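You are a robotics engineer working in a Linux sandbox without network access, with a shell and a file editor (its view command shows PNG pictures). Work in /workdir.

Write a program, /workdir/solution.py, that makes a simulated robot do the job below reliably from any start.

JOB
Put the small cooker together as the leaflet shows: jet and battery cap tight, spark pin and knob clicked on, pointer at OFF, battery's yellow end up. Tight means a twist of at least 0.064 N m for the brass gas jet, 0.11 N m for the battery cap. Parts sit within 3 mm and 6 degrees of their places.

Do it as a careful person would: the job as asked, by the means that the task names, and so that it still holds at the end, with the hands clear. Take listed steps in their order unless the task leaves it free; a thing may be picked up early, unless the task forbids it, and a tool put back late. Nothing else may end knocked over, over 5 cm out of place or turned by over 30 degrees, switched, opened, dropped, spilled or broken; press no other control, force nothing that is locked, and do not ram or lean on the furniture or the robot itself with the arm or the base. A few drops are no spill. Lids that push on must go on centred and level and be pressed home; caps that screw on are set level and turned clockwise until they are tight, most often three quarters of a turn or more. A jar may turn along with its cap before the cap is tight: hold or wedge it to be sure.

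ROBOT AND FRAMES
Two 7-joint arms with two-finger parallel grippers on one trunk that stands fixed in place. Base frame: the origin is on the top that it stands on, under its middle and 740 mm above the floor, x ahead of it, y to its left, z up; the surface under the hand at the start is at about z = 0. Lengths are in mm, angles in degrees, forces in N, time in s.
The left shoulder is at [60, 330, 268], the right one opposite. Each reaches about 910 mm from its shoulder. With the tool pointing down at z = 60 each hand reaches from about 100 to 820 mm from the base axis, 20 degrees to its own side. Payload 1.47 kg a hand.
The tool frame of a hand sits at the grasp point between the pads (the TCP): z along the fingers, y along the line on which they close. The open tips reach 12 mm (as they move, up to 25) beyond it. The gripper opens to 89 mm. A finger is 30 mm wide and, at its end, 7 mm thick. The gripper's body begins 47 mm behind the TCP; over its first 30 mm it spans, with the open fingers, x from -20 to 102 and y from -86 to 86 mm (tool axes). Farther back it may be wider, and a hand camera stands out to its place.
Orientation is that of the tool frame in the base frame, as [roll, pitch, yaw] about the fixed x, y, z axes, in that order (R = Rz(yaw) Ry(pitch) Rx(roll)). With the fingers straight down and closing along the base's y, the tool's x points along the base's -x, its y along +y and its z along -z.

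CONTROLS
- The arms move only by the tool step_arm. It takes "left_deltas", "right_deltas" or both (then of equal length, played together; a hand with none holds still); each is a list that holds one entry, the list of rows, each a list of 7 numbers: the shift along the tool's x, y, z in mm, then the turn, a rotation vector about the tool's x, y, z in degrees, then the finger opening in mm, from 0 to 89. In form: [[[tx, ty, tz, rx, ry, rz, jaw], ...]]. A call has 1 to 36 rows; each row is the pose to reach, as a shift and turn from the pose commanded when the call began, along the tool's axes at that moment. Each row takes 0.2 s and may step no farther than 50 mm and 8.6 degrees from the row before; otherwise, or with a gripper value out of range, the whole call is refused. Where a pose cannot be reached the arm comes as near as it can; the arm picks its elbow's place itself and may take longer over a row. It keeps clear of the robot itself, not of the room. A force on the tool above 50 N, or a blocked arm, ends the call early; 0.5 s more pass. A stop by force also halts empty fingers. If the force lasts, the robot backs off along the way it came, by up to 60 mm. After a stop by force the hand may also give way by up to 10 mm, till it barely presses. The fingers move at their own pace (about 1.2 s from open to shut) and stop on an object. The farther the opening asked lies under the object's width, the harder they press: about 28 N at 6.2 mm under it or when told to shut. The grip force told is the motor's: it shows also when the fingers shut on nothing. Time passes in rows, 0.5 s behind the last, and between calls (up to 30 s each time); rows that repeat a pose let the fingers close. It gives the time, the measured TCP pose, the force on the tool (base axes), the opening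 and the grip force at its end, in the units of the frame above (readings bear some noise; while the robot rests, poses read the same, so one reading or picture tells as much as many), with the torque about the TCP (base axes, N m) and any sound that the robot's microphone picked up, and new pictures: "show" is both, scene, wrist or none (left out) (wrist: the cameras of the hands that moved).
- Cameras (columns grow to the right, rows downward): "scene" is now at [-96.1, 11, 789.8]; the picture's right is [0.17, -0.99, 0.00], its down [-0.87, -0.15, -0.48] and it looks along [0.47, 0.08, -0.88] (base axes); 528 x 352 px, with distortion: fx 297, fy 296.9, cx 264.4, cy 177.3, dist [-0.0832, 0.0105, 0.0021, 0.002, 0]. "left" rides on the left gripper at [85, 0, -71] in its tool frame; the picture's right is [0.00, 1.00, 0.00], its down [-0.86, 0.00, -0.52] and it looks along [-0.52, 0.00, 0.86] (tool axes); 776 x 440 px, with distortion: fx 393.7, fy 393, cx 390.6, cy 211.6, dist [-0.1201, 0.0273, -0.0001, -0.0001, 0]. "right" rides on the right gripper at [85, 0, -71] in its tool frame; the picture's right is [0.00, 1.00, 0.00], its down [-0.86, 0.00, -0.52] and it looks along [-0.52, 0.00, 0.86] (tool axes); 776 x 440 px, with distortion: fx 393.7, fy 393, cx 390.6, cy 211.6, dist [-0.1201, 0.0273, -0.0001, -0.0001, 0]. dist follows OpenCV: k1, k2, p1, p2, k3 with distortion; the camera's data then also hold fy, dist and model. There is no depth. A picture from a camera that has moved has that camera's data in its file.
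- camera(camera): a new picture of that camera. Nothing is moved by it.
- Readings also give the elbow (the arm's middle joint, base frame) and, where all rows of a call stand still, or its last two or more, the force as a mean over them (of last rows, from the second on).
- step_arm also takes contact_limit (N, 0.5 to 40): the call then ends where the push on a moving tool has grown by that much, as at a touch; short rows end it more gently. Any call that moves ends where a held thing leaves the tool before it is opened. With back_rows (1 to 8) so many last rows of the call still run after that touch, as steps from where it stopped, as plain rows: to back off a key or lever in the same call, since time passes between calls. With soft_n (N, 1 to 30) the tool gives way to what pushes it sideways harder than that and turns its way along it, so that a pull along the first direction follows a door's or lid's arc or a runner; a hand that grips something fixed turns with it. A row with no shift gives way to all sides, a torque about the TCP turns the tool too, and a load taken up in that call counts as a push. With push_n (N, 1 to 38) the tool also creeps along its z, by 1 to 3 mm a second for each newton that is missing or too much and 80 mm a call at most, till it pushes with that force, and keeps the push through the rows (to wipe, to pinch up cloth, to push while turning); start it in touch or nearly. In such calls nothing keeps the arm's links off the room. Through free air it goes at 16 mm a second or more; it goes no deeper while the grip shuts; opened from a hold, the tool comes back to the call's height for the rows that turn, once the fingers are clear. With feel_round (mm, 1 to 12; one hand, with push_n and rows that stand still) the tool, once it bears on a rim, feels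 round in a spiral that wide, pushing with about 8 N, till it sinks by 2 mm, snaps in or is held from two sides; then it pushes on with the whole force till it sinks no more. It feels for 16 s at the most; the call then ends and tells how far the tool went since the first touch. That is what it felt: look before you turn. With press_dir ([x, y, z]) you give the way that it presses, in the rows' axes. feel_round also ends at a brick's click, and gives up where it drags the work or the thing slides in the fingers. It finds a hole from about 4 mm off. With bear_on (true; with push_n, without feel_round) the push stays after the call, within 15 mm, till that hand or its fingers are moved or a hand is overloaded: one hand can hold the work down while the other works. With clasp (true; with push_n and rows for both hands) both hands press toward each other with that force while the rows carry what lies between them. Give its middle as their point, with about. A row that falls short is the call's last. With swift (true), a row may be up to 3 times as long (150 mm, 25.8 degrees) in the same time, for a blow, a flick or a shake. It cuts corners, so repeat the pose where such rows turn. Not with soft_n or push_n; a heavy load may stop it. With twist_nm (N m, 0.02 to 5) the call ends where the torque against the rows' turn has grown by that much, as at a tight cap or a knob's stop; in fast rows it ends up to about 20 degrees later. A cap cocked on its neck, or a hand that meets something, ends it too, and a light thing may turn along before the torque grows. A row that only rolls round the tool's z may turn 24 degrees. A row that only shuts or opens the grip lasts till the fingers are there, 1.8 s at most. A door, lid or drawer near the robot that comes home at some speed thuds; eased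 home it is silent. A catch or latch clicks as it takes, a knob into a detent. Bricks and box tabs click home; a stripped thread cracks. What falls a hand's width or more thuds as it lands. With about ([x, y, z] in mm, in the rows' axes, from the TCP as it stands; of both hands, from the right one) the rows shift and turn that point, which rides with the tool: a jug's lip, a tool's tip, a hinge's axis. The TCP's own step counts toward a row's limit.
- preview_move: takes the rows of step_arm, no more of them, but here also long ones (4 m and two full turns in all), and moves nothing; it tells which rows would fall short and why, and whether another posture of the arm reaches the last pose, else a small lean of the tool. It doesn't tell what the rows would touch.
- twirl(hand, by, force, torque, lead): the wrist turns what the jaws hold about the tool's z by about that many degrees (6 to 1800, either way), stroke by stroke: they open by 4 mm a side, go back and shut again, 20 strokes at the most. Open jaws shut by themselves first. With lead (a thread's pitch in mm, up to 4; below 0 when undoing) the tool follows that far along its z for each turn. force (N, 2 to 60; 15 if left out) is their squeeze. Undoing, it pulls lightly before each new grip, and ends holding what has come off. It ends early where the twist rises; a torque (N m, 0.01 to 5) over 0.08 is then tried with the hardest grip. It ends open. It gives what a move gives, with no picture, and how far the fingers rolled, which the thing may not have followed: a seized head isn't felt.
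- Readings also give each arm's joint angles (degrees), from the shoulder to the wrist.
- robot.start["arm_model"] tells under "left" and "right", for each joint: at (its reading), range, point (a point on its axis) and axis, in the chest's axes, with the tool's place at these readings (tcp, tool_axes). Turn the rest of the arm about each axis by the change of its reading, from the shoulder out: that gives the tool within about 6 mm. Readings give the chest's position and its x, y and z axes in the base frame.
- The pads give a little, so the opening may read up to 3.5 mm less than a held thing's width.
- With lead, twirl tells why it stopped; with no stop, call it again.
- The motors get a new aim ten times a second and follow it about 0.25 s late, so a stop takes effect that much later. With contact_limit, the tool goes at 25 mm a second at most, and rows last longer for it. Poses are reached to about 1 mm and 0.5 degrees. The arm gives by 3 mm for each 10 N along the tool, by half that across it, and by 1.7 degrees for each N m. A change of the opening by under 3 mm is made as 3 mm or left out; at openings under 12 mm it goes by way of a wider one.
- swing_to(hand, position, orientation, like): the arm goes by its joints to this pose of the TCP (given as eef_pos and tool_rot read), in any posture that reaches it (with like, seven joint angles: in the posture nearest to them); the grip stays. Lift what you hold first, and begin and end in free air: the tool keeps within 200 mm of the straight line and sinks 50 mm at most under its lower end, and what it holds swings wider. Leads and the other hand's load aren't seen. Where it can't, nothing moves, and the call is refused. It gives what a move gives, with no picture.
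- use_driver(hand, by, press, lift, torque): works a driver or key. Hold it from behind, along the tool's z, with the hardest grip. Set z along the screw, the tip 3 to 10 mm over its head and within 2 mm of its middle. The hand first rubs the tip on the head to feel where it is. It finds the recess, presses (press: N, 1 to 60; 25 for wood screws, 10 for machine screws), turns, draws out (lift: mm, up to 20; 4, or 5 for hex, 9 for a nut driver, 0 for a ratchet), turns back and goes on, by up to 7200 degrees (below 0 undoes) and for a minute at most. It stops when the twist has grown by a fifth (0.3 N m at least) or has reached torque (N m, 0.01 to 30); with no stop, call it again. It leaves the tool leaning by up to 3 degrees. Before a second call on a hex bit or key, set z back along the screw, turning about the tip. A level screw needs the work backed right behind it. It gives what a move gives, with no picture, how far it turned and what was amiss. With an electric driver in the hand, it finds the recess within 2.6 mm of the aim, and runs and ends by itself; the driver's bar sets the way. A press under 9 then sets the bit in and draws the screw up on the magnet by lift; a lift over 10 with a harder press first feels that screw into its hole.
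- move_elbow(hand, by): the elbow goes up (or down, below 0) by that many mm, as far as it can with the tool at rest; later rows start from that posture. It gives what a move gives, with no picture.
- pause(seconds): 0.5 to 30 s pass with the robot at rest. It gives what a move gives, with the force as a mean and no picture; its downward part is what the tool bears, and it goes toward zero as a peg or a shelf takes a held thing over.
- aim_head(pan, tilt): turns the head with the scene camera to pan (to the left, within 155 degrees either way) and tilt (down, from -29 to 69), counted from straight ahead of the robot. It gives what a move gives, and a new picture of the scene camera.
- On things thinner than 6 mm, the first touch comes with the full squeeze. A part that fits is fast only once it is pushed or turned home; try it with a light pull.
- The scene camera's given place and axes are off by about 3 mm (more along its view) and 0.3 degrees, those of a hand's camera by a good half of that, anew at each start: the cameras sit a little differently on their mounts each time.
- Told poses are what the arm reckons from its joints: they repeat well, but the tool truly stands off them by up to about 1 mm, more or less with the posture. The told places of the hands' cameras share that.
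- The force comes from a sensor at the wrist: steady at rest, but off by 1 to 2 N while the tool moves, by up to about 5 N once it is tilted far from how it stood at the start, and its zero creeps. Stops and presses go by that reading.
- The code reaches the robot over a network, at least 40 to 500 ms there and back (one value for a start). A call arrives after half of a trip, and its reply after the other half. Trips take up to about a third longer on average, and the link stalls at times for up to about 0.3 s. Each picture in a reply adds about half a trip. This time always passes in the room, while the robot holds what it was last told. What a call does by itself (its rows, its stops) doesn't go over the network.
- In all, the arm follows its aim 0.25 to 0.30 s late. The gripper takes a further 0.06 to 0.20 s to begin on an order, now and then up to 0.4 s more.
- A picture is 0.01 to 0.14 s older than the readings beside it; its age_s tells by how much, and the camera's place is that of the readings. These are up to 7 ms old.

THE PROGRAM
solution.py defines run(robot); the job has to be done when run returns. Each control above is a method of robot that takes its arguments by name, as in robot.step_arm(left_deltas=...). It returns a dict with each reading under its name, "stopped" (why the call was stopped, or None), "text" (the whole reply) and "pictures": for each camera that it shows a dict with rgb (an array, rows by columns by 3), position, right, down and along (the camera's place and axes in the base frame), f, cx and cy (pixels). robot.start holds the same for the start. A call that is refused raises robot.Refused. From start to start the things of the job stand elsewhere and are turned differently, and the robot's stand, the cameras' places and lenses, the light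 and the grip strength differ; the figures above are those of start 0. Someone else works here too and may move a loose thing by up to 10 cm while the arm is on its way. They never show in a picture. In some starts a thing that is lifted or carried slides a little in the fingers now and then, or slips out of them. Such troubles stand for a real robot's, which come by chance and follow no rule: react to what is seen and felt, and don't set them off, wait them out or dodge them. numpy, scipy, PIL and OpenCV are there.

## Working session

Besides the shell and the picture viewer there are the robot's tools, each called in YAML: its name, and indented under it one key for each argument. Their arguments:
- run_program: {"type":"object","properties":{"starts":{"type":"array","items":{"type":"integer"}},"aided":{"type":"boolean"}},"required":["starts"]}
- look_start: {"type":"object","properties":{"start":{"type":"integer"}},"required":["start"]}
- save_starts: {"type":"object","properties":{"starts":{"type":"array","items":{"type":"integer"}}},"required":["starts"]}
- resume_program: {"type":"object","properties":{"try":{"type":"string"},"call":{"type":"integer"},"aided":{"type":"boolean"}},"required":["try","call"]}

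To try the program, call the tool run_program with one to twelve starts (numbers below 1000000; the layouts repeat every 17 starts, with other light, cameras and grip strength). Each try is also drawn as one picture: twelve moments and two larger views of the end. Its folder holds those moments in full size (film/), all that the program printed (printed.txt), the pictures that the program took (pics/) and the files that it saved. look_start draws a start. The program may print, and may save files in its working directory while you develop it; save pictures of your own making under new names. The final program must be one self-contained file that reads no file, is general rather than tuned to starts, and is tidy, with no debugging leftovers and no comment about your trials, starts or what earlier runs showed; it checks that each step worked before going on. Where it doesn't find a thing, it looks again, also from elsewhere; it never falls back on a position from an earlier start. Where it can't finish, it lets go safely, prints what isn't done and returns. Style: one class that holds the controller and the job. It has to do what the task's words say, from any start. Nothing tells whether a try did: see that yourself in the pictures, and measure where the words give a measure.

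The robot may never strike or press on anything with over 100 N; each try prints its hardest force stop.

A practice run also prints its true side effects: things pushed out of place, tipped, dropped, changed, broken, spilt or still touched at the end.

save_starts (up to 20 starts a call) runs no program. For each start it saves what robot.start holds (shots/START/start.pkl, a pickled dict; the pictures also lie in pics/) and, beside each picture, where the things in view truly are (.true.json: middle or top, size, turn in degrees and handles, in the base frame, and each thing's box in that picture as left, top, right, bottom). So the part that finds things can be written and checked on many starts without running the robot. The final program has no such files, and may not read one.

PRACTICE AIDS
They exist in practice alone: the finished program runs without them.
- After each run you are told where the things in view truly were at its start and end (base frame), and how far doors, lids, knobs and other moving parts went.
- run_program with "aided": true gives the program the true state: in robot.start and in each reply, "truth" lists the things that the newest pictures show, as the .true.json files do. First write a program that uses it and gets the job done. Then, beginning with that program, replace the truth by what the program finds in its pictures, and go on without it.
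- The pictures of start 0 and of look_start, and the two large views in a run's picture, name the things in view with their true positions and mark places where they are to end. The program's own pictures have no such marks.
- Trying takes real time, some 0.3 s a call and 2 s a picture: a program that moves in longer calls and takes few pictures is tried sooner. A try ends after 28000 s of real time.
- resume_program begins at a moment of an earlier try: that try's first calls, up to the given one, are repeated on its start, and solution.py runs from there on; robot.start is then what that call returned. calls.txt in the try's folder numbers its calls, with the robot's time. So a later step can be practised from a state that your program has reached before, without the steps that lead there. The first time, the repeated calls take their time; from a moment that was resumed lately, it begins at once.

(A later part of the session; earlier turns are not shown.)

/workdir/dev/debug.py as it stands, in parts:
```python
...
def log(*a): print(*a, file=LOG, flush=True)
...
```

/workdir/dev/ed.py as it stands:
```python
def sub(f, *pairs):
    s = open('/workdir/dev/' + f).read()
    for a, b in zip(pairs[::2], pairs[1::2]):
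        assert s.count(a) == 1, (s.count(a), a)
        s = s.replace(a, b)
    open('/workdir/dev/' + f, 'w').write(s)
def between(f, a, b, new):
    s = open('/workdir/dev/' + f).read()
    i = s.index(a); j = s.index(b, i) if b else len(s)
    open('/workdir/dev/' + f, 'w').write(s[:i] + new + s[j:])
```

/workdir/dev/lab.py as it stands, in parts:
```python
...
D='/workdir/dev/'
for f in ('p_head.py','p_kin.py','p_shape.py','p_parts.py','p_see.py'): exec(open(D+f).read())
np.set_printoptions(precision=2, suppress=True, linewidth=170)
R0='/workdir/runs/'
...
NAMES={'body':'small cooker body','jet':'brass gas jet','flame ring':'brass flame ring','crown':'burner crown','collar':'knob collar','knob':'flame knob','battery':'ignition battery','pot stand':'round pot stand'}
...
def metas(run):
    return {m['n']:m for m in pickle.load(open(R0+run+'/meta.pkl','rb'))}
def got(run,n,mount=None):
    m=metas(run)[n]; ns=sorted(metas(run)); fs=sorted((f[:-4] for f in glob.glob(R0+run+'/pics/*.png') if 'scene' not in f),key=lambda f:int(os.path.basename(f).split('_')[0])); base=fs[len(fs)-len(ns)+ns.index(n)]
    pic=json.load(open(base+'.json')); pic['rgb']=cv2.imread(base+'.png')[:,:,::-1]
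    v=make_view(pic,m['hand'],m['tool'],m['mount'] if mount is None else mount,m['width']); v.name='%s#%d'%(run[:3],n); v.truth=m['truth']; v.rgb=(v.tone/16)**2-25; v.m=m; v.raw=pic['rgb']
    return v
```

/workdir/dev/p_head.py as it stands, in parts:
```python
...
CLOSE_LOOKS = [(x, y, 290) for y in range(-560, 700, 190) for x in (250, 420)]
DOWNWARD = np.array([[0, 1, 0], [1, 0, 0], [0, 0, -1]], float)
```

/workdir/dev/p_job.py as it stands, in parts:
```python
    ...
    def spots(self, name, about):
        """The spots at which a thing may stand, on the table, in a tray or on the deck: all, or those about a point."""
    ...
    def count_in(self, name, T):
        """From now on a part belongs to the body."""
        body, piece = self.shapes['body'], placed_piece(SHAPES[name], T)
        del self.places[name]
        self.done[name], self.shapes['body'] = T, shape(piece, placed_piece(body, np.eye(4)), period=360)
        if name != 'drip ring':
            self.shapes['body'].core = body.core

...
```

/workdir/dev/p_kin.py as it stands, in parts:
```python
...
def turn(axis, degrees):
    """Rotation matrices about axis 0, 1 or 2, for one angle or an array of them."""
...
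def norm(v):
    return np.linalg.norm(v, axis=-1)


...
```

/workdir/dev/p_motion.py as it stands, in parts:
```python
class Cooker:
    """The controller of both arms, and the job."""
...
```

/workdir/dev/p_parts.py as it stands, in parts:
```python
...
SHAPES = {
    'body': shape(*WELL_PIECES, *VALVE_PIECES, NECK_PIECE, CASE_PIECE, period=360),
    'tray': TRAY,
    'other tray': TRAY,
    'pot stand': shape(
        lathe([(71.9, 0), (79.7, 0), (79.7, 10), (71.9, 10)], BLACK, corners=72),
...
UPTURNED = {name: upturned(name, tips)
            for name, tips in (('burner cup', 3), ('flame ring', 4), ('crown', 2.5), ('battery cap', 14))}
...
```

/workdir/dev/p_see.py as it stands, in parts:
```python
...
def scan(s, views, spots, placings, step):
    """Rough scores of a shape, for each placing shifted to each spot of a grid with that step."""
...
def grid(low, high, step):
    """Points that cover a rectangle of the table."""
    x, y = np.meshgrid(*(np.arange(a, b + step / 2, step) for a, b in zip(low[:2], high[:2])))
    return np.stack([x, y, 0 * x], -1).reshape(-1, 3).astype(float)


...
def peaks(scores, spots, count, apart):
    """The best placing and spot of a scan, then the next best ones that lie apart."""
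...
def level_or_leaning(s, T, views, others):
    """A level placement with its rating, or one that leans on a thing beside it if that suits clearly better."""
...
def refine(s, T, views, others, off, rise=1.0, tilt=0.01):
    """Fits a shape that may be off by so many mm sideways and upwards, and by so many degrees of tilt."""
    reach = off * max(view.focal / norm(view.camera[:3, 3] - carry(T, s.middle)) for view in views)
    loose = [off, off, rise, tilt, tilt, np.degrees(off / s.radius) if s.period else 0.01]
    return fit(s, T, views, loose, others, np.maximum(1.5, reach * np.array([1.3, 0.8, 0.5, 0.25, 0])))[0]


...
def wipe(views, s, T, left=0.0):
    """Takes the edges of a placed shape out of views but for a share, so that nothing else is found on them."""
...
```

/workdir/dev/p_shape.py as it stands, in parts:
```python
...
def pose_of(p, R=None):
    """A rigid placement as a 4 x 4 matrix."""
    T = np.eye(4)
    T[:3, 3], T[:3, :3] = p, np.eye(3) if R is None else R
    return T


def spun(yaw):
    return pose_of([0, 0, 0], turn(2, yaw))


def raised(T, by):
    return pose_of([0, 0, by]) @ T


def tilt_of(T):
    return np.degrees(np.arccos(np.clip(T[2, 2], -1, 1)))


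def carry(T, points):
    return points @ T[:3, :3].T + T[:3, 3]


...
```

View /tmp/a.png

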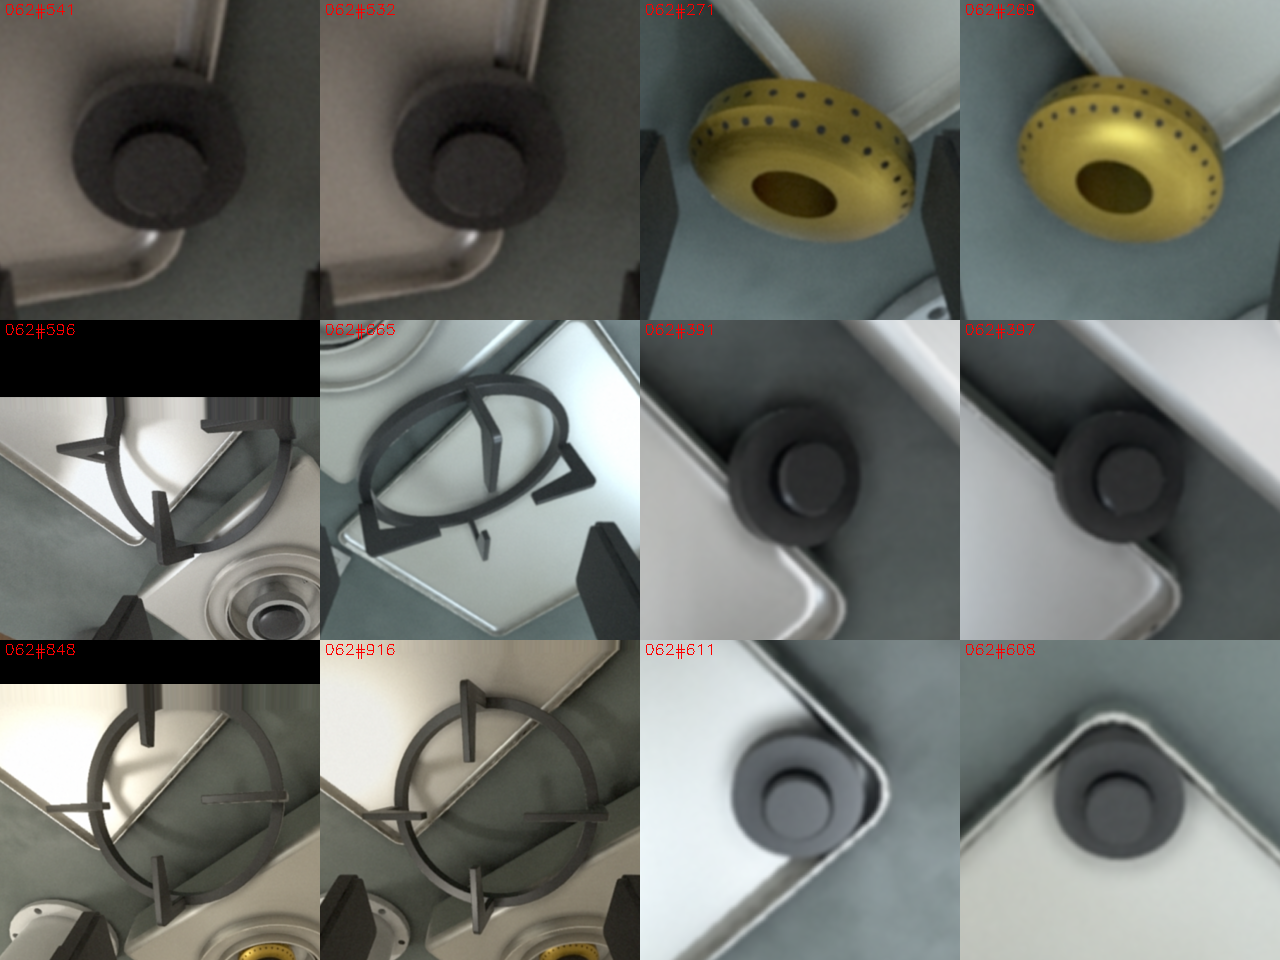

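```bash
cd /workdir/dev; cat p_see.py
```

```text
# ---------------------------------------------------------------- pictures

def make_view(picture, hand, tool, mount, width):
    """A hand camera's picture without lens distortion, with its edge directions and kinds of paint."""
    f = picture['f']
    lens = np.array([[f, 0, picture['cx']], [0, picture.get('fy', f), picture['cy']], [0, 0, 1]])
    ideal = np.array([[f, 0, CANVAS[0] / 2], [0, f, CANVAS[1] / 2], [0, 0, 1]])
    bend = np.array(picture.get('dist', np.zeros(5)))
    source = cv2.initUndistortRectifyMap(lens, bend, None, ideal, CANVAS, cv2.CV_32FC2)[0]
    rgb = cv2.remap(picture['rgb'].astype(np.float32), source, None, cv2.INTER_CUBIC, borderMode=cv2.BORDER_REPLICATE)
    rgb = np.maximum(rgb, 0)
    inside = np.all((source > 3) & (source < np.array(picture['rgb'].shape[1::-1]) - 4), axis=-1)
    tone = cv2.GaussianBlur(np.sqrt(rgb + 25) * 16, (0, 0), 0.8)
    gx, gy = (cv2.Sobel(tone, cv2.CV_32F, *order, scale=0.125) for order in ((1, 0), (0, 1)))
    xx, xy, yy = ((a * b).sum(-1) for a, b in ((gx, gx), (gx, gy), (gy, gy)))
    faint = max(9.0, 6 * np.median((xx + yy)[inside]))
    edges = np.stack([xx - yy, 2 * xy], -1) * (inside / (xx + yy + faint))[..., None]
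    view = SimpleNamespace(hand=hand, tool=tool, camera=tool @ mount, covers=[(jaws(width), tool)], focal=f,
                           tone=tone, edges=edges.astype(np.float32), inside=inside)
    covered = np.zeros(inside.shape, np.uint8)
    for quad in project(view, carry(tool, view.covers[0][0].quads))[0]:
        cv2.fillConvexPoly(covered, quad.astype(np.int32), 1)
    view.free = inside & (cv2.dilate(covered, np.ones((13, 13), np.uint8)) == 0)
    view.paints = paints_of(cv2.GaussianBlur(rgb, (0, 0), 0.7), inside, inside & (covered > 0))
    return view


def told_camera(picture):
    axes = Rotation.from_matrix(np.array([picture[key] for key in ('right', 'down', 'along')]).T)
    return pose_of(picture['position'], axes.as_matrix())


def paints_of(rgb, inside, fingers):
    """The kind of paint at each pixel; the colour cast comes from pale areas, the black level from the fingers."""
    light = rgb.mean(-1) + 1
    pale = inside & (light >= np.median(light[inside])) & (np.ptp(rgb, axis=-1) < 0.3 * light)
    if pale.any():
        rgb = rgb / np.median(rgb[pale] / light[pale, None], axis=0)
    red, yellow = np.moveaxis(-np.diff(rgb, axis=-1), -1, 0) / (3 * light + 30)
    dark = light < 2.2 * np.median(light[fingers])
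    kinds = [yellow < -0.07, yellow > np.maximum(0.09, red), red > 0.1, dark]
    return np.select(kinds, [BLUE, BRASS, RED, BLACK], GREY).astype(np.uint8)


def project(view, points):
    """Pixels of points, and the points in the camera's frame."""
    c = (points - view.camera[:3, 3]) @ view.camera[:3, :3]
    return c[..., :2] * (view.focal / np.maximum(c[..., 2:], 1)) + np.array(CANVAS) / 2, c


def sample(image, pixels):
    """Picture values at a table of pixels."""
    return cv2.remap(image, pixels.astype(np.float32), None, cv2.INTER_LINEAR)


def lookup(image, pixels):
    """Picture values at the nearest pixels."""
    x, y = np.moveaxis(np.clip(pixels + 0.5, 0, np.array(CANVAS) - 1).astype(int), -1, 0)
    return image[y, x]


def hidden(eye, points, things):
    """Which points the placed shapes hide from an eye."""
    covered = np.zeros(len(points), bool)
    for s, T in things:
        rays, middle = (points - eye) @ T[:3, :3], (carry(T, s.middle) - eye) @ T[:3, :3]
        near = np.flatnonzero(~covered & (norm(np.cross(unit(rays), middle)) < s.radius))
        if len(near):
            corners = s.quads - s.middle + middle
            depth = np.sum(corners[:, 0] * s.normals, axis=1)
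            corners, rays = corners[depth < 0], rays[near].astype(np.float32)
            fence = np.cross(corners, np.roll(corners, -1, 1))
            fence *= np.sign(np.sum(fence.sum(1) * corners[:, 0], axis=1))[:, None, None]
            behind = rays @ s.normals[depth < 0].T.astype(np.float32) < depth[depth < 0] - 0.35
            for k in range(4):
                behind &= rays @ fence[:, k].T.astype(np.float32) >= 0
            covered[near] = behind.any(axis=1)
    return covered


def outline(view, s, T, others=(), most=500):
    """The edges of a placed shape that show in a view: points, directions across them, pixel lengths and trust."""
    eye = view.camera[:3, 3]
    facing = np.einsum('nkj,nj->nk', s.sides, (eye - T[:3, 3]) @ T[:3, :3] - s.points) > 0
    index = np.flatnonzero((facing[:, 0] != facing[:, 1]) | s.crease & facing[:, 0])
    stride = max(1, len(index) / most)
    index = index[np.arange(0, len(index) - 0.5, stride).astype(int)]
    index = index[~hidden(eye, carry(T, s.points[index]), [(s, T), *others])]
    points = carry(T, s.points[index])
    along = project(view, points + 0.1 * s.tangents[index] @ T[:3, :3].T)[0] - project(view, points)[0]
    across = along[:, ::-1] * [1, -1] / (norm(along)[:, None] + 1e-9)
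    return points, across, norm(along) * 10 * s.lengths[index] * stride, s.trust[index]


def doubled(across):
    """Directions as vectors of twice their angle, so that opposite ones agree."""
    return np.stack([across[..., 0] ** 2 - across[..., 1] ** 2, 2 * across[..., 0] * across[..., 1]], -1)


def nearest_edges(view, pixels, across, reach):
    """Offsets from pixels to the edges that the picture shows beside them, and how sure each is."""
    steps = np.arange(-reach - 1, reach + 1.1, 0.5)
    line = pixels[:, None] + steps[:, None] * across[:, None]
    slope = norm(sample(view.tone, line + 0.5 * across[:, None]) - sample(view.tone, line - 0.5 * across[:, None]))
    clear = np.maximum(0, np.sum(sample(view.edges, line) * doubled(across)[:, None], axis=-1))[:, 1:-1]
    before, here, after = slope[:, :-2], slope[:, 1:-1], slope[:, 2:]
    worth = ((here >= before) & (here > after)) * clear * np.sqrt(here) * np.exp(-(steps[1:-1] / reach) ** 2 * 1.5)
    best = np.arange(len(pixels)), worth.argmax(axis=1)
    shift = 0.25 * (after - before)[best] / np.maximum((2 * here - before - after)[best], 1e-6)
    return steps[1:-1][best[1]] + np.clip(shift, -0.25, 0.25), clear[best] * (worth[best] > 0)


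def matches(view, s, T, others, reach):
    """The outline's points in a view, each with its direction, length, offset to an edge and sureness."""
    points, across, length, trust = outline(view, s, T, [*view.covers, *others])
    pixels = project(view, points)[0]
    keep = lookup(view.inside, pixels)
    found = nearest_edges(view, pixels[keep], across[keep], reach) if keep.any() else (length[keep], length[keep])
    return points[keep], across[keep], (length * trust)[keep], *found


def nudge(shift):
    """The placement for a small shift and rotation vector."""
    return pose_of(shift[:3], Rotation.from_rotvec(shift[3:]).as_matrix())


def fit(s, T, views, loose, others=(), reaches=(6, 4, 2.5, 1.5, 1.5), frame=np.eye(3), mount=(1e-3, 1e-3)):
    """Draws a placed shape onto the edges of views; loose and mount are the expected errors in mm and degrees.

    Gives the placement and the correction of the cameras' mount that goes with it."""
    spread = np.r_[loose[:3], np.radians(loose[3:]), [mount[0]] * 3, [np.radians(mount[1])] * 3,
                   [0.25] * 3 * len(views)]
    x = np.zeros(len(spread))

    def placed():
        return pose_of(T[:3, 3], frame) @ nudge(x[:6]) @ pose_of(np.zeros(3), frame.T @ T[:3, :3])

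    for reach in reaches:
        rows, offsets, weights, P = [], [], [], placed()
        for k, view in enumerate(views):
            view = SimpleNamespace(**vars(view))
            view.camera = pose_of(-x[12 + 3 * k:15 + 3 * k]) @ view.camera @ nudge(x[6:12])
            points, across, length, offset, sure = matches(view, s, P, others, reach)
            c = project(view, points)[1]
            near = np.c_[across, -np.sum(across * c[:, :2], axis=1) / c[:, 2]] * view.focal / c[:, 2:]
            far = near @ view.camera[:3, :3].T
            row = np.zeros((len(c), len(x)))
            row[:, :12] = np.c_[far @ frame, np.cross(points - P[:3, 3], far) @ frame, -near, np.cross(near, c)]
            row[:, 12 + 3 * k:15 + 3 * k] = far
            rows.append(row)
            offsets.append(offset)
            weights.append(sure ** 2 * np.minimum(length, 8) / 12)
        rows, offsets, weights, step = np.vstack(rows), np.concatenate(offsets), np.concatenate(weights), 0 * x
        for scale in np.array([1.0, 0.6, 0.4, 0.3, 0.3]) * reach:
            w = weights / (scale ** 2 + (offsets - rows @ step) ** 2)
            step = np.linalg.solve(rows.T * w @ rows + np.diag(spread ** -2), rows.T @ (w * offsets) - x / spread ** 2)
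        x += step
    return placed(), nudge(x[6:12])


def agreement(s, T, views, others=()):
    """The share of a placed shape's outline that lies on edges, and how many pixels of it show."""
    good = shown = 0
    for view in views:
        _, _, length, offset, sure = matches(view, s, T, others, 2)
        good, shown = good + length @ (sure * (np.abs(offset) < 1.5)), shown + length.sum()
    return good / (shown + 10), shown


def skin(view, s, T, others=(), most=150):
    """Points spread over the faces of a placed shape that show in a view, and their paints."""
    eye, count = view.camera[:3, 3], np.arange(most) + 0.5
    facing = np.sum(unit((eye - T[:3, 3]) @ T[:3, :3] - s.quads[:, 0]) * s.normals, axis=1)
    share = np.cumsum(s.areas * np.maximum(0, facing - 0.15))
    index = np.searchsorted(share, count / most * share[-1])
    u, v = 0.2 + 0.6 * (count * [[0.755], [0.570]] % 1)
    points = carry(T, np.einsum('kn,nkj->nj', [(1 - u) * (1 - v), u * (1 - v), u * v, (1 - u) * v], s.quads[index]))
    keep = (s.paints[index] != MIRROR) & ~hidden(eye, points, [(s, T), *others])
    return points[keep], s.paints[index][keep]


def rating(s, T, views, others=()):
    """How well views bear out a placed shape, by its edges and by each of its paints: from 0 to 1."""
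    right, count = np.zeros(5), np.zeros(5)
    for view in views:
        points, paints = skin(view, s, T, [*view.covers, *others])
        pixels = project(view, points)[0]
        free = lookup(view.free, pixels)
        right += np.bincount(paints, free & (lookup(view.paints, pixels) == paints), 5)
        count += np.bincount(paints, free, 5)
    weight = np.minimum(count / 5, 1)
    painted = (weight @ (right / np.maximum(count, 1)) + 0.01) / (weight.sum() + 0.01)
    return agreement(s, T, views, others)[0] * np.sqrt(painted)


def glance(view, image, points, shifts):
    """Picture values at points, for each of many shifts of them."""
    c, moved = project(view, points)[1].astype(np.float32), (shifts @ view.camera[:3, :3]).astype(np.float32)
    x, y, z = (moved[:, k, None] + c[:, k] for k in range(3))
    z = np.maximum(z, 1) / np.float32(view.focal)
    return cv2.remap(image, x / z + CANVAS[0] // 2, y / z + CANVAS[1] // 2, cv2.INTER_NEAREST)


def scan(s, views, spots, placings, step):
    """Rough scores of a shape, for each placing shifted to each spot of a grid with that step."""
    on_edge, length_seen, painted, skin_seen = np.zeros((4, len(placings), len(spots)))
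    tiles = np.round(spots / max(110, 2 * s.radius) * [1, 1, 4]) @ [1, 100, 10000]
    for view in views:
        pixels, c = project(view, spots)
        seen = np.all(np.abs(pixels / CANVAS - 0.5) < 0.55, axis=1) & (c[:, 2] > 40)
        if not seen.any():
            continue
        blur = 0.4 * step * view.focal / np.median(c[seen, 2])
        edges = np.dstack([cv2.GaussianBlur(view.edges * view.free[..., None], (0, 0), blur), view.free])
        paints = (view.paints + 1) * view.free
        for tile in np.unique(tiles[seen]):
            index = np.flatnonzero(seen & (tiles == tile))
            middle = spots[index].mean(0)
            for k, placing in enumerate(placings):
                T = pose_of(middle) @ placing
                points, across, length, _ = outline(view, s, T, most=70)
                found = glance(view, edges, points, spots[index] - middle)
                on_edge[k, index] += np.tensordot(found[..., :2], doubled(across) * length[:, None])
                length_seen[k, index] += found[..., 2] @ length
                points, wanted = skin(view, s, T, most=24)
                if len(points):
                    found = glance(view, paints, points, spots[index] - middle)
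                    painted[k, index] += np.sum(found == wanted + 1, axis=1)
                    skin_seen[k, index] += np.sum(found > 0, axis=1)
    return on_edge / (length_seen + 0.2 * length_seen.max() + 1) * (0.2 + painted / (skin_seen + 1))


def grid(low, high, step):
    """Points that cover a rectangle of the table."""
    x, y = np.meshgrid(*(np.arange(a, b + step / 2, step) for a, b in zip(low[:2], high[:2])))
    return np.stack([x, y, 0 * x], -1).reshape(-1, 3).astype(float)


NEARBY = grid((-7.5, -7.5), (7.5, 7.5), 1.5)


def peaks(scores, spots, count, apart):
    """The best placing and spot of a scan, then the next best ones that lie apart."""
    best = scores.max(0)
    for _ in range(count):
        k = best.argmax()
        if best[k] <= 0:
            return
        yield scores[:, k].argmax(), spots[k]
        best = np.where(norm(spots - spots[k]) < apart, 0, best)


def search(s, views, spots, step, others=(), count=3):
    """Likely placements of a standing shape among the spots of a grid, each with its rating, the best first."""
    rough, found = [spun(yaw) for yaw in s.core.yaws], []
    for k, spot in peaks(scan(s.core, views, spots, rough, step), spots, count, 4 * step):
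        closer = [rough[k] @ spun(yaw) for yaw in (np.arange(-3, 4) * 15 * step / s.radius if s.core.period else [0])]
        around = spot + grid((-step, -step), (step, step), step / 3)
        for k, spot in peaks(scan(s.core, views, around, closer, step / 3), around, 1, step):
            T = pose_of(spot) @ closer[k]
            if s.core is not s:
                T = T @ spun(s.yaws[scan(s, views, spot[None], [spun(yaw) for yaw in s.yaws], s.step).argmax()])
            T = refine(s, T, views, others, step / 2 if s.core is s else s.step)
            found.append(level_or_leaning(s, T, views, others))
    return sorted(found, key=lambda f: -f[0])


def level_or_leaning(s, T, views, others):
    """A level placement with its rating, or one that leans on a thing beside it if that suits clearly better."""
    rate = rating(s, T, views, others)
    gaps = [norm((carry(P, each.points) - T[:3, 3])[:, :2]).min() for each, P in others]
    if 15 < s.radius < 100 and rate > 0.15 and min(gaps, default=np.inf) < s.radius:
        leaning = refine(s, T, views, others, 3, rise=4, tilt=8)
        better = rating(s, leaning, views, others)
        if tilt_of(leaning) > 1.5 and better > rate + 0.06:
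            return better, leaning
    return rate, T


def refine(s, T, views, others, off, rise=1.0, tilt=0.01):
    """Fits a shape that may be off by so many mm sideways and upwards, and by so many degrees of tilt."""
    reach = off * max(view.focal / norm(view.camera[:3, 3] - carry(T, s.middle)) for view in views)
    loose = [off, off, rise, tilt, tilt, np.degrees(off / s.radius) if s.period else 0.01]
    return fit(s, T, views, loose, others, np.maximum(1.5, reach * np.array([1.3, 0.8, 0.5, 0.25, 0])))[0]


def in_fingers(s, held, view):
    """The placement of a shape that was gripped so in the tool frame, unless a view shows clearly that it has slid."""
    tool, view = view.tool, SimpleNamespace(**vars(view) | {'inside': view.free})
    pivot = pose_of([held[0, 3], 0, 15])
    placings = [pose_of([0, 0, 0], tool[:3, :3]) @ pivot @ pose_of([0, 0, 0], turn(1, lean)) @ inv(pivot) @ held
                for lean in range(-18, 19, 3)]
    spots = carry(tool, grid((-1, -3), (1, 12), 1)[:, [0, 2, 1]])
    kept = fit(s, tool @ held, [view], [0.4, 0.2, 0.05, 0.01, 0.01, 0.01], frame=tool[:3, :3], reaches=(2.5, 1.5))[0]
    slid = [kept] + [pose_of(spot) @ placings[k] for k, spot in peaks(scan(s, [view], spots, placings, 1), spots, 3, 3)]
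    loose = [0.4, 0.2, 0.8, 0.5, 1.5, 0.5]
    guesses = [kept] + [fit(s, T, [view], loose, frame=tool[:3, :3], reaches=(5, 3, 2, 1.5))[0] for T in slid]
    share, shown = np.array([agreement(s, T, [view]) for T in guesses]).T
    aside = np.array([abs((inv(tool) @ T @ inv(held) @ pivot - pivot)[0, 3]) for T in guesses])
    scores = share * np.minimum(1, shown / shown[0]) - 0.04 * aside
    return guesses[np.argmax(scores + 0.15 * (np.arange(len(guesses)) == 0))]


def wipe(views, s, T, left=0.0):
    """Takes the edges of a placed shape out of views but for a share, so that nothing else is found on them."""
    for view in views:
        spared = np.ones(view.inside.shape, np.float32)
        pixels, c = project(view, outline(view, s, T, most=1500)[0])
        for (x, y), depth in zip(np.clip(pixels, -99, 9999).astype(int), c[:, 2]):
            cv2.circle(spared, (x, y), int(2 + 2.2 * view.focal / max(depth, 100)), left, -1)
        view.edges = view.edges * spared[..., None]


def table_end(views, ys):
    """The first of these y at which a long edge runs along the table, or at which the views end."""
    line = np.stack(np.broadcast_arrays(np.arange(60.0, 460, 5), ys[:, None], 0), -1)
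    good = seen = 0
    for view in views:
        pixels = project(view, line)[0]
        across = unit(project(view, line + [1, 0, 0])[0] - pixels)[..., ::-1] * [1, -1]
        free = lookup(view.free, pixels)
        good = good + np.sum(sample(view.edges, pixels) * doubled(across) * free[..., None], axis=(1, 2))
        seen = seen + free.sum(1)
    return ys[np.argmax(np.r_[((good > 0.3 * seen) | (seen < 20))[:-1], True])]
```

```bash
cd /workdir/dev; ./lg 062 342 "crown" 400 all | grep -v "swing\|look$\| l \[\| r \[" | cut -c1-170 | awk 'NR<60'; echo; ./lg 062 353 "crown" 400 all | grep -v "swing\|look$\| l \[\| r \[" | cut -c1-150 | grep -v " 0\.[0-2][0-9] False" | head -30
```

```text
STEP crown call 297 real 697
 plan crown m 0.8 to [246.2 42.1 96. ] left [8.8 0. 33.4] lean 12 cost 516 6.0s
 see crown 0.82 True [249.2 286.6 4. ] yaw-11.9 err [0.2 0.6 -0. ] tt 0 [300]
 see crown 0.80 True [249.2 286.6 4. ] yaw-11.9 err [0.2 0.6 0. ] tt 0 [300, 302]
 see crown 0.78 True [249.3 286.6 4. ] yaw-11.9 err [0.3 0.6 0. ] tt 0 [300, 302, 304]
 grip crown True
 FALL crown lift 3 7
 see crown 0.06 False [276.4 279.7 4. ] yaw-11.9 LYING [245.0, 257.0, 18.0] yaw 64.0 tilt 157 [312]
 look_at [247.8 255.4 3.4] {'crown': [0.35, np.float64(0.51), np.float64(0.44), np.float64(0.24)]}
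 see crown 0.52 False [244.3 252. 2.9] yaw-0.1 tilt17.2 LYING [245.0, 257.0, 18.0] yaw 64.0 tilt 157 [315, 318]
 see crown 0.23 False [251.4 255.5 4.3] LYING [245.0, 257.0, 18.0] yaw 64.0 tilt 157 [315, 318]
 see crown 0.22 False [238.2 252.6 4.1] LYING [245.0, 257.0, 18.0] yaw 64.0 tilt 157 [315, 318]
 look_at [278. 280. 4.] {'crown': [0.35]}
 look_at [245. 251.6 4.5] {'crown': [np.float64(0.53), np.float64(0.35), np.float64(0.21)]}
 see crown 0.50 False [244.4 252.5 2.7] yaw-0.1 tilt15.5 LYING [245.0, 257.0, 18.0] yaw 64.0 tilt 157 [327, 330]
 see crown 0.19 False [242.8 249.2 4.3] LYING [245.0, 257.0, 18.0] yaw 64.0 tilt 157 [327, 330]
 see crown 0.17 False [235.9 256.2 4.1] LYING [245.0, 257.0, 18.0] yaw 64.0 tilt 157 [327, 330]
 look_at [244.9 254.9 2.2] {'crown': [np.float64(0.51), np.float64(0.51)]}
 see crown 0.51 False [244.3 252.7 2.6] yaw-0.3 tilt13.3 LYING [245.0, 257.0, 18.0] yaw 64.0 tilt 157 [359, 362]
 see crown 0.39 False [242.7 258.8 1.6] yaw0.1 tilt4.4 LYING [245.0, 257.0, 18.0] yaw 64.0 tilt 157 [359, 362]
 see crown 0.16 False [235.9 251.3 4.2] LYING [245.0, 257.0, 18.0] yaw 64.0 tilt 157 [359, 362]
 look_at [245.8 253.8 3.1] {'crown': [np.float64(0.38), np.float64(0.27)]}
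 see crown 0.55 True [243.5 252.8 1.5] yaw-0.5 tilt13.3 LYING [245.0, 257.0, 18.0] yaw 64.0 tilt 157 [391, 394]
 plan crown m 0.8 to [246.2 42.1 96. ] left [-0. 0. 33.1] lean 0 cost 520 0.8s
 see crown 0.67 True [248.4 253.5 -2.5] yaw0.4 tilt11.2 LYING [245.0, 257.0, 18.0] yaw 64.0 tilt 157 [398]
 see crown 0.57 True [248.4 253.7 -2.3] yaw-11.8 tilt11.2 LYING [245.0, 257.0, 18.0] yaw 64.0 tilt 157 [398, 400]
 WAYUP crown now lies LYING [245.0, 257.0, 18.0] yaw 64.0 tilt 157
 grip crown False
 plan crown lies m 0.8 to [188.4 139.1 87.4] None 0.0s
 plan crown lies m 0.8 to [320. -240. 4.] left [-7. 0. 26.6] lean 0 cost 731 1.6s
 see crown 0.55 True [243.3 254.4 4.1] yaw-0.5 tilt11.8 LYING [245.0, 257.0, 18.0] yaw 64.0 tilt 157 [407]
 grip crown False
 plan crown lies m 0.8 to [188.4 139.1 87.4] None 0.0s
 plan crown lies m 0.8 to [320. -240. 4.] left [7. 0. 26.6] lean 0 cost 601 1.6s
 see crown 0.53 False [244.7 254.9 4.3] yaw-11.7 tilt11.8 LYING [245.0, 257.0, 18.0] yaw 64.0 tilt 157 [414]
 grip crown False
 look_at [245.5 256.4 3.6] {'crown': [0.35, np.float64(0.47), np.float64(0.32), np.float64(0.21)]}
 see crown 0.53 False [245. 252.1 3.3] yaw0.3 tilt18.1 LYING [245.0, 257.0, 18.0] yaw 64.0 tilt 157 [421, 424]
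 see crown 0.26 False [249.6 252.2 4.4] LYING [245.0, 257.0, 18.0] yaw 64.0 tilt 157 [421, 424]
 see crown 0.16 False [238.4 256.8 3.9] LYING [245.0, 257.0, 18.0] yaw 64.0 tilt 157 [421, 424]
 look_at [245. 254.7 2.3] {'crown': [np.float64(0.51), np.float64(0.25), np.float64(0.21)]}
 see crown 0.50 False [244.8 251.8 3.3] yaw0.3 tilt18.9 LYING [245.0, 257.0, 18.0] yaw 64.0 tilt 157 [453, 456]
 see crown 0.26 False [250. 252. 4.3] LYING [245.0, 257.0, 18.0] yaw 64.0 tilt 157 [453, 456]
 see crown 0.21 False [238.7 252.2 4.2] LYING [245.0, 257.0, 18.0] yaw 64.0 tilt 157 [453, 456]
 look_at [245.5 254.2 3. ] {'crown': [np.float64(0.38)]}
 see crown 0.51 False [244.8 252.2 3.5] yaw-0.1 tilt16.7 LYING [245.0, 257.0, 18.0] yaw 64.0 tilt 157 [485, 488]
 see crown 0.28 False [249.9 252.6 4.1] LYING [245.0, 257.0, 18.0] yaw 64.0 tilt 157 [485, 488]
 see crown 0.19 False [236.5 255.2 4.4] LYING [245.0, 257.0, 18.0] yaw 64.0 tilt 157 [485, 488]
 look_at [245. 254.7 2.8] {'crown': [np.float64(0.43), np.float64(0.33), np.float64(0.23)]}
 see crown 0.51 False [244.2 252.4 2.5] yaw-0.3 tilt15.1 LYING [245.0, 257.0, 18.0] yaw 64.0 tilt 157 [503, 506]
 see crown 0.29 False [250.1 252.7 3.5] LYING [245.0, 257.0, 18.0] yaw 64.0 tilt 157 [503, 506]
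 see crown 0.19 False [236.2 255.6 4.1] LYING [245.0, 257.0, 18.0] yaw 64.0 tilt 157 [503, 506]
 look_at [243.7 259.9 4.5] {'crown': [np.float64(0.37), np.float64(0.26)]}
 see crown 0.54 True [245.1 251.9 3.6] yaw0.3 tilt18.6 LYING [245.0, 257.0, 18.0] yaw 64.0 tilt 157 [515, 518]
 plan crown m 0.8 to [246.2 42.1 96. ] left [-0. 0. 33.1] lean 0 cost 510 1.4s
 see crown 0.55 True [245.4 252. 3.7] yaw-11.3 tilt18.6 LYING [245.0, 257.0, 18.0] yaw 64.0 tilt 157 [522]
 see crown 0.55 True [245.4 252. 4.2] yaw-11.9 tilt18.6 LYING [245.0, 257.0, 18.0] yaw 64.0 tilt 157 [522, 524]
 WAYUP crown now lies LYING [245.0, 257.0, 18.0] yaw 64.0 tilt 157
 grip crown False

STEP crown call 486 real 1328
 plan crown m 0.8 to [294.3 -116.9 95.9] right [-0. 0. 33.1] lean 0 cost 214 1.3s
 see crown 0.84 True [252.7 108. 4. ] yaw173.7 err [-0.3 0. 0. ] tt 0 [490]
 see crown 0.85 True [252.7 108.1 4.1] yaw173.7 err [-0.3 0.1 0.1] tt 0 [490, 492]
 see crown 0.84 True [252.7 108.2 4.2] yaw173.7 err [-0.3 0.2 0.2] tt 0 [490, 492, 494]
 grip crown True
 FALL crown lift 5 7
 see crown 0.64 True [223.8 90.5 3.7] LYING [225.0, 89.0, 13.0] yaw 1.0 tilt 180 [504]
 plan crown m 0.8 to [294.3 -116.9 95.9] None 0.3s
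 plan crown m 0.8 to [260. 140. 4.] None 0.3s
 look_at [223.8 90.5 3.7] {'crown': [0.35]}
 see crown 0.47 False [226.3 89.6 0.8] LYING [225.0, 89.0, 13.0] yaw 1.0 tilt 180 [508, 511]
 look_at [224.6 92.2 2.6] {'crown': [np.float64(0.32), np.float64(0.29)]}
 see crown 0.51 False [225.5 88.6 1. ] LYING [225.0, 89.0, 13.0] yaw 1.0 tilt 180 [540, 543]
 look_at [237.7 -533.1 3. ] {'crown': [np.float64(0.2)]}
 look_at [258.3 -462. 0.6] {'crown': [np.float64(0.28)]}
 look_at [240.4 -534.1 3.8] {'crown': [np.float64(0.2)]}
 look_at [225.1 80.3 7.2] {'crown': [np.float64(0.33), np.float64(0.25)]}
 see crown 0.54 False [225.8 88.5 0.9] LYING [225.0, 89.0, 13.0] yaw 1.0 tilt 180 [590, 593]
 look_at [222.5 95.4 2.7] {'crown': [np.float64(0.41), np.float64(0.34), np.float64(0.21)]}
 see crown 0.35 False [227.2 87.7 4.1] LYING [225.0, 89.0, 13.0] yaw 1.0 tilt 180 [608, 611]
 see crown 0.30 False [221.1 86.4 9.7] tilt9.9 LYING [225.0, 89.0, 13.0] yaw 1.0 tilt 180 [608, 611]
 FAILED the crown is not to be found
```

```bash
cd /workdir/dev; cat > /tmp/e.py <<'EOF'
import sys; sys.path.insert(0,'/workdir/dev')
from ed import sub, between
between('p_see.py','def search(s, views','def level_or_leaning','''def leanings(s):
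    """Placings in which a shape leans steeply to one side or another, with its lowest point on the floor."""
    tipped = [spun(yaw) @ pose_of([0, 0, 0], turn(0, lean)) @ spun(-yaw)
              for lean in np.arange(32, 14, -600 / s.radius) for yaw in np.arange(0, 360, min(30, 1300 / s.radius))]
    return [raised(T, -carry(T, s.points)[:, 2].min()) for T in tipped]


def search(s, views, spots, step, others=(), count=3, leans=(LEVEL,)):
    """Likely placements of a shape among the spots of a grid, each with its rating, the best first."""
    rough, found = [lean @ spun(yaw) for lean in leans for yaw in s.core.yaws], []
    for k, spot in peaks(scan(s.core, views, spots, rough, step), spots, count, 4 * step):
        closer = [rough[k] @ spun(yaw) for yaw in (np.arange(-3, 4) * 15 * step / s.radius if s.core.period else [0])]
        around = spot + grid((-step, -step), (step, step), step / 3)
        for k, spot in peaks(scan(s.core, views, around, closer, step / 3), around, 1, step):
            T, play = closer[k], (3, 6) if steep(closer[k]) else ()
            if s.core is not s:
                T = T @ spun(s.yaws[scan(s, views, spot[None], [T @ spun(yaw) for yaw in s.yaws], s.step).argmax()])
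            T = refine(s, pose_of(spot) @ T, views, others, step / 2 if s.core is s and not play else s.step, *play)
            found.append(level_or_leaning(s, T, views, others))
    return sorted(found, key=lambda f: -f[0])


''')
sub('p_shape.py','''def carry(T, points):''','''def steep(T):
    return tilt_of(T) > 12


def carry(T, points):''')
sub('p_head.py',"DOWNWARD = ","LEVEL = np.eye(4)\nDOWNWARD = ")
EOF
python3 /tmp/e.py; cat > t69.py <<'EOF'
from lab import *
exec(open(D+'p_motion.py').read()+open(D+'p_job.py').read())
import re
from multiprocessing import Pool
def cooker(m):
    c=Cooker.__new__(Cooker); c.places=dict(m['places']); c.done={}; c.shapes=dict(SHAPES); c.fixtures=[]; c.handled=set(); c.hints={n:[] for n in SHAPES}
    c.wall,c.left_end,c.front=-700,800,560; c.arms={h:SimpleNamespace(shoulder=np.array([60,y,268])) for h,y in (('left',330),('right',-330))}
    for k,T in m['done'].items(): c.places[k]=None; c.count_in(k,T)
    return c
def cases(runs):
    for f in sorted(sum((glob.glob(R0+r+'*/log.txt') for r in runs),[])):
        run=f.split('/')[-2]; M=metas(run); spot=None; seen={}
        for l in open(f):
            m=re.match(r'  look_at \[([^\]]*)\]',l)
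            if m: spot=np.array(m.group(1).split(),float); ns=[]
            m=re.match(r'   #(\d+) look',l)
            if m and spot is not None:
                ns.append(int(m.group(1)))
                if len(ns)==2:
                    mm=M[ns[1]]; name=mm['cur']; tn=NAMES.get(name,name); t=mm['truth'].get(tn) or M[ns[0]]['truth'].get(tn)
                    if name and name not in mm['places']:
                        near=bool(t) and norm((t['centre']-spot)[:2])<110; key=(name,near); seen[key]=seen.get(key,0)+1
                        if seen[key]<=(2 if near else 1): yield run,ns,name,spot,t if near else None
                    spot=None
def one(c):
    run,ns,name,spot,t=c; views=[got(run,n) for n in ns]; k=cooker(views[-1].m); k.handled.add(name); out=''; t0=time.time()
    for s,T in k.around(): wipe(views,s,T,0.4)
    for j,s in enumerate([SHAPES[name],*([UPTURNED[name]] if name in UPTURNED else [])]):
        for leans in ((LEVEL,),leanings(s)):
            f=search(s,views,k.spots(name,spot),s.core.step,k.around(),3,leans)
            if f:
                r,T=f[0]; e=carry(T,s.middle)-t['centre'] if t else carry(T,s.middle)*0
                out+=' | %s%s %.2f t%2.0f e%4.1f'%('UD'[j],'LS'[len(leans)>1],r,tilt_of(T),min(99,norm(e)))
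    return '%s %-10s %-4s%s %.0fs'%(run[:3]+run[9:],name,t and t['tilt'],out,time.time()-t0)
if __name__=='__main__':
    cs=[c for c in cases(sys.argv[1:]) if c[2] in ('crown','flame ring','pot stand','drip ring','burner cup')]; print(len(cs))
    for r in Pool(2).imap(one,cs): print(r,flush=True)
EOF
time python3 t69.py 062
```

```text
43
062340 burner cup 68   | UL 0.17 t 0 e21.0 | US 0.42 t33 e99.0 | DL 0.20 t 0 e10.8 | DS 0.24 t39 e99.0 5s
062340 drip ring  None | UL 0.08 t 0 e 0.0 | US 0.44 t37 e 0.0 5s
062342 drip ring  None | UL 0.14 t 0 e 0.0 | US 0.22 t36 e 0.0 6s
062342 flame ring None | UL 0.03 t 0 e 0.0 | US 0.08 t28 e 0.0 | DL 0.02 t 0 e 0.0 | DS 0.06 t27 e 0.0 5s
062342 crown      157  | UL 0.52 t17 e 7.3 | US 0.51 t23 e 5.8 | DL 0.46 t14 e 4.4 | DS 0.55 t24 e 0.6 3s
062342 crown      157  | UL 0.53 t19 e 5.9 | US 0.55 t25 e 5.9 | DL 0.46 t15 e 3.0 | DS 0.55 t24 e 0.5 3s
062343 flame ring 29   | UL 0.36 t11 e 8.3 | US 0.69 t30 e 0.5 | DL 0.25 t 0 e10.0 | DS 0.45 t33 e 1.2 3s
062343 flame ring 29   | UL 0.45 t19 e 5.9 | US 0.75 t30 e 0.6 | DL 0.31 t10 e 5.5 | DS 0.46 t31 e 1.5 2s
062343 crown      0    | UL 0.31 t13 e20.9 | US 0.28 t30 e23.1 | DL 0.19 t 0 e20.4 | DS 0.18 t35 e31.4 4s
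062343 crown      None | UL 0.22 t 0 e 0.0 | US 0.25 t33 e 0.0 | DL 0.16 t 0 e 0.0 | DS 0.23 t31 e 0.0 2s
062343 pot stand  28   | UL 0.13 t 0 e52.3 | US 0.65 t28 e 2.0 6s
062343 pot stand  28   | UL 0.11 t 0 e39.5 | US 0.70 t28 e 1.1 5s
062345 burner cup 68   | UL 0.23 t 0 e12.9 | US 0.30 t36 e99.0 | DL 0.22 t 0 e 5.3 | DS 0.24 t31 e12.5 3s
062345 crown      0    | UL 0.65 t 0 e 0.8 | US 0.71 t28 e 1.9 | DL 0.46 t 0 e 3.0 | DS 0.47 t26 e 3.0 2s
062346 crown      None | UL 0.07 t 0 e 0.0 | US 0.24 t33 e 0.0 | DL 0.08 t 0 e 0.0 | DS 0.24 t38 e 0.0 4s
062348 drip ring  None | UL 0.07 t 0 e 0.0 | US 0.42 t38 e 0.0 7s
062348 crown      151  | UL 0.49 t14 e 7.3 | US 0.49 t28 e 5.5 | DL 0.45 t15 e 3.4 | DS 0.56 t26 e 0.7 5s
062348 crown      151  | UL 0.55 t15 e 6.7 | US 0.51 t23 e 5.6 | DL 0.40 t 0 e 6.1 | DS 0.59 t27 e 0.4 4s
062349 burner cup None | UL 0.07 t 0 e 0.0 | US 0.23 t36 e 0.0 | DL 0.08 t 0 e 0.0 | DS 0.15 t38 e 0.0 4s
062349 flame ring 0    | UL 0.36 t 5 e 4.1 | US 0.31 t28 e 6.8 | DL 0.23 t 0 e 6.2 | DS 0.35 t35 e 4.1 9s
062349 flame ring 0    | UL 0.53 t 6 e 2.2 | US 0.34 t28 e10.6 | DL 0.51 t 6 e 3.0 | DS 0.24 t31 e 9.8 8s
062349 crown      0    | UL 0.04 t 0 e17.6 | US 0.20 t30 e99.0 | DL 0.08 t 0 e18.4 | DS 0.28 t35 e99.0 7s
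062349 crown      0    | UL 0.09 t 0 e19.1 | US 0.22 t31 e99.0 | DL 0.11 t 0 e18.1 | DS 0.32 t37 e99.0 5s
062349 crown      None | UL 0.03 t 0 e 0.0 | US 0.06 t32 e 0.0 | DL 0.03 t 0 e 0.0 | DS 0.05 t32 e 0.0 1s
062349 pot stand  25   | UL 0.12 t 0 e38.4 | US 0.66 t26 e 0.5 7s
062349 pot stand  25   | UL 0.14 t 0 e37.4 | US 0.64 t25 e 0.3 7s
062350 burner cup 68   | UL 0.20 t 0 e19.8 | US 0.27 t18 e 9.8 | DL 0.23 t 0 e 5.3 | DS 0.25 t17 e 9.3 5s
062350 flame ring None | UL 0.14 t 0 e 0.0 | US 0.28 t29 e 0.0 | DL 0.13 t 0 e 0.0 | DS 0.39 t24 e 0.0 3s
062350 flame ring 180  | UL 0.70 t 0 e 2.4 | US 0.37 t29 e 7.5 | DL 0.83 t 0 e 0.4 | DS 0.46 t29 e 5.3 2s
062350 pot stand  None | UL 0.21 t 0 e 0.0 | US 0.19 t33 e 0.0 5s
062350 pot stand  4    | UL 0.65 t 4 e 1.1 | US 0.18 t15 e15.6 4s
062351 flame ring 3    | UL 0.65 t 0 e 1.1 | US 0.38 t24 e 8.8 | DL 0.44 t 3 e 0.9 | DS 0.28 t33 e 8.9 2s
062351 flame ring 3    | UL 0.65 t 0 e 1.2 | US 0.39 t22 e 4.8 | DL 0.38 t 0 e 0.6 | DS 0.25 t37 e12.3 2s
062353 burner cup None | UL 0.10 t 0 e 0.0 | US 0.31 t41 e 0.0 | DL 0.09 t 0 e 0.0 | DS 0.15 t11 e 0.0 4s
062353 burner cup 180  | UL 0.24 t 0 e 5.6 | US 0.22 t16 e 7.1 | DL 0.75 t 0 e 1.0 | DS 0.52 t 6 e 1.8 3s
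062353 crown      180  | UL 0.30 t 0 e 5.1 | US 0.46 t31 e 4.8 | DL 0.50 t 0 e 1.2 | DS 0.42 t15 e 2.3 3s
062353 crown      180  | UL 0.52 t 0 e 3.7 | US 0.42 t35 e 2.2 | DL 0.52 t 0 e 0.8 | DS 0.32 t28 e 5.9 3s
062353 crown      None | UL 0.28 t 2 e 0.0 | US 0.22 t32 e 0.0 | DL 0.21 t 0 e 0.0 | DS 0.21 t32 e 0.0 2s
062353 pot stand  4    | UL 0.68 t 4 e 1.5 | US 0.35 t 9 e 7.7 5s
062354 crown      None | UL 0.18 t 0 e 0.0 | US 0.15 t29 e 0.0 | DL 0.10 t 0 e 0.0 | DS 0.10 t33 e 0.0 4s
062356 burner cup 68   | UL 0.15 t 0 e10.5 | US 0.18 t33 e81.2 | DL 0.15 t 0 e14.7 | DS 0.21 t30 e15.4 4s
062356 flame ring 25   | UL 0.41 t13 e 6.3 | US 0.70 t26 e 1.0 | DL 0.32 t12 e 3.8 | DS 0.40 t29 e 2.3 9s
062356 flame ring 25   | UL 0.61 t18 e 1.4 | US 0.66 t23 e 0.4 | DL 0.25 t 0 e 9.1 | DS 0.46 t24 e 2.7 8s
real	1m46.499s
user	3m28.461s
sys	0m1.156s
```

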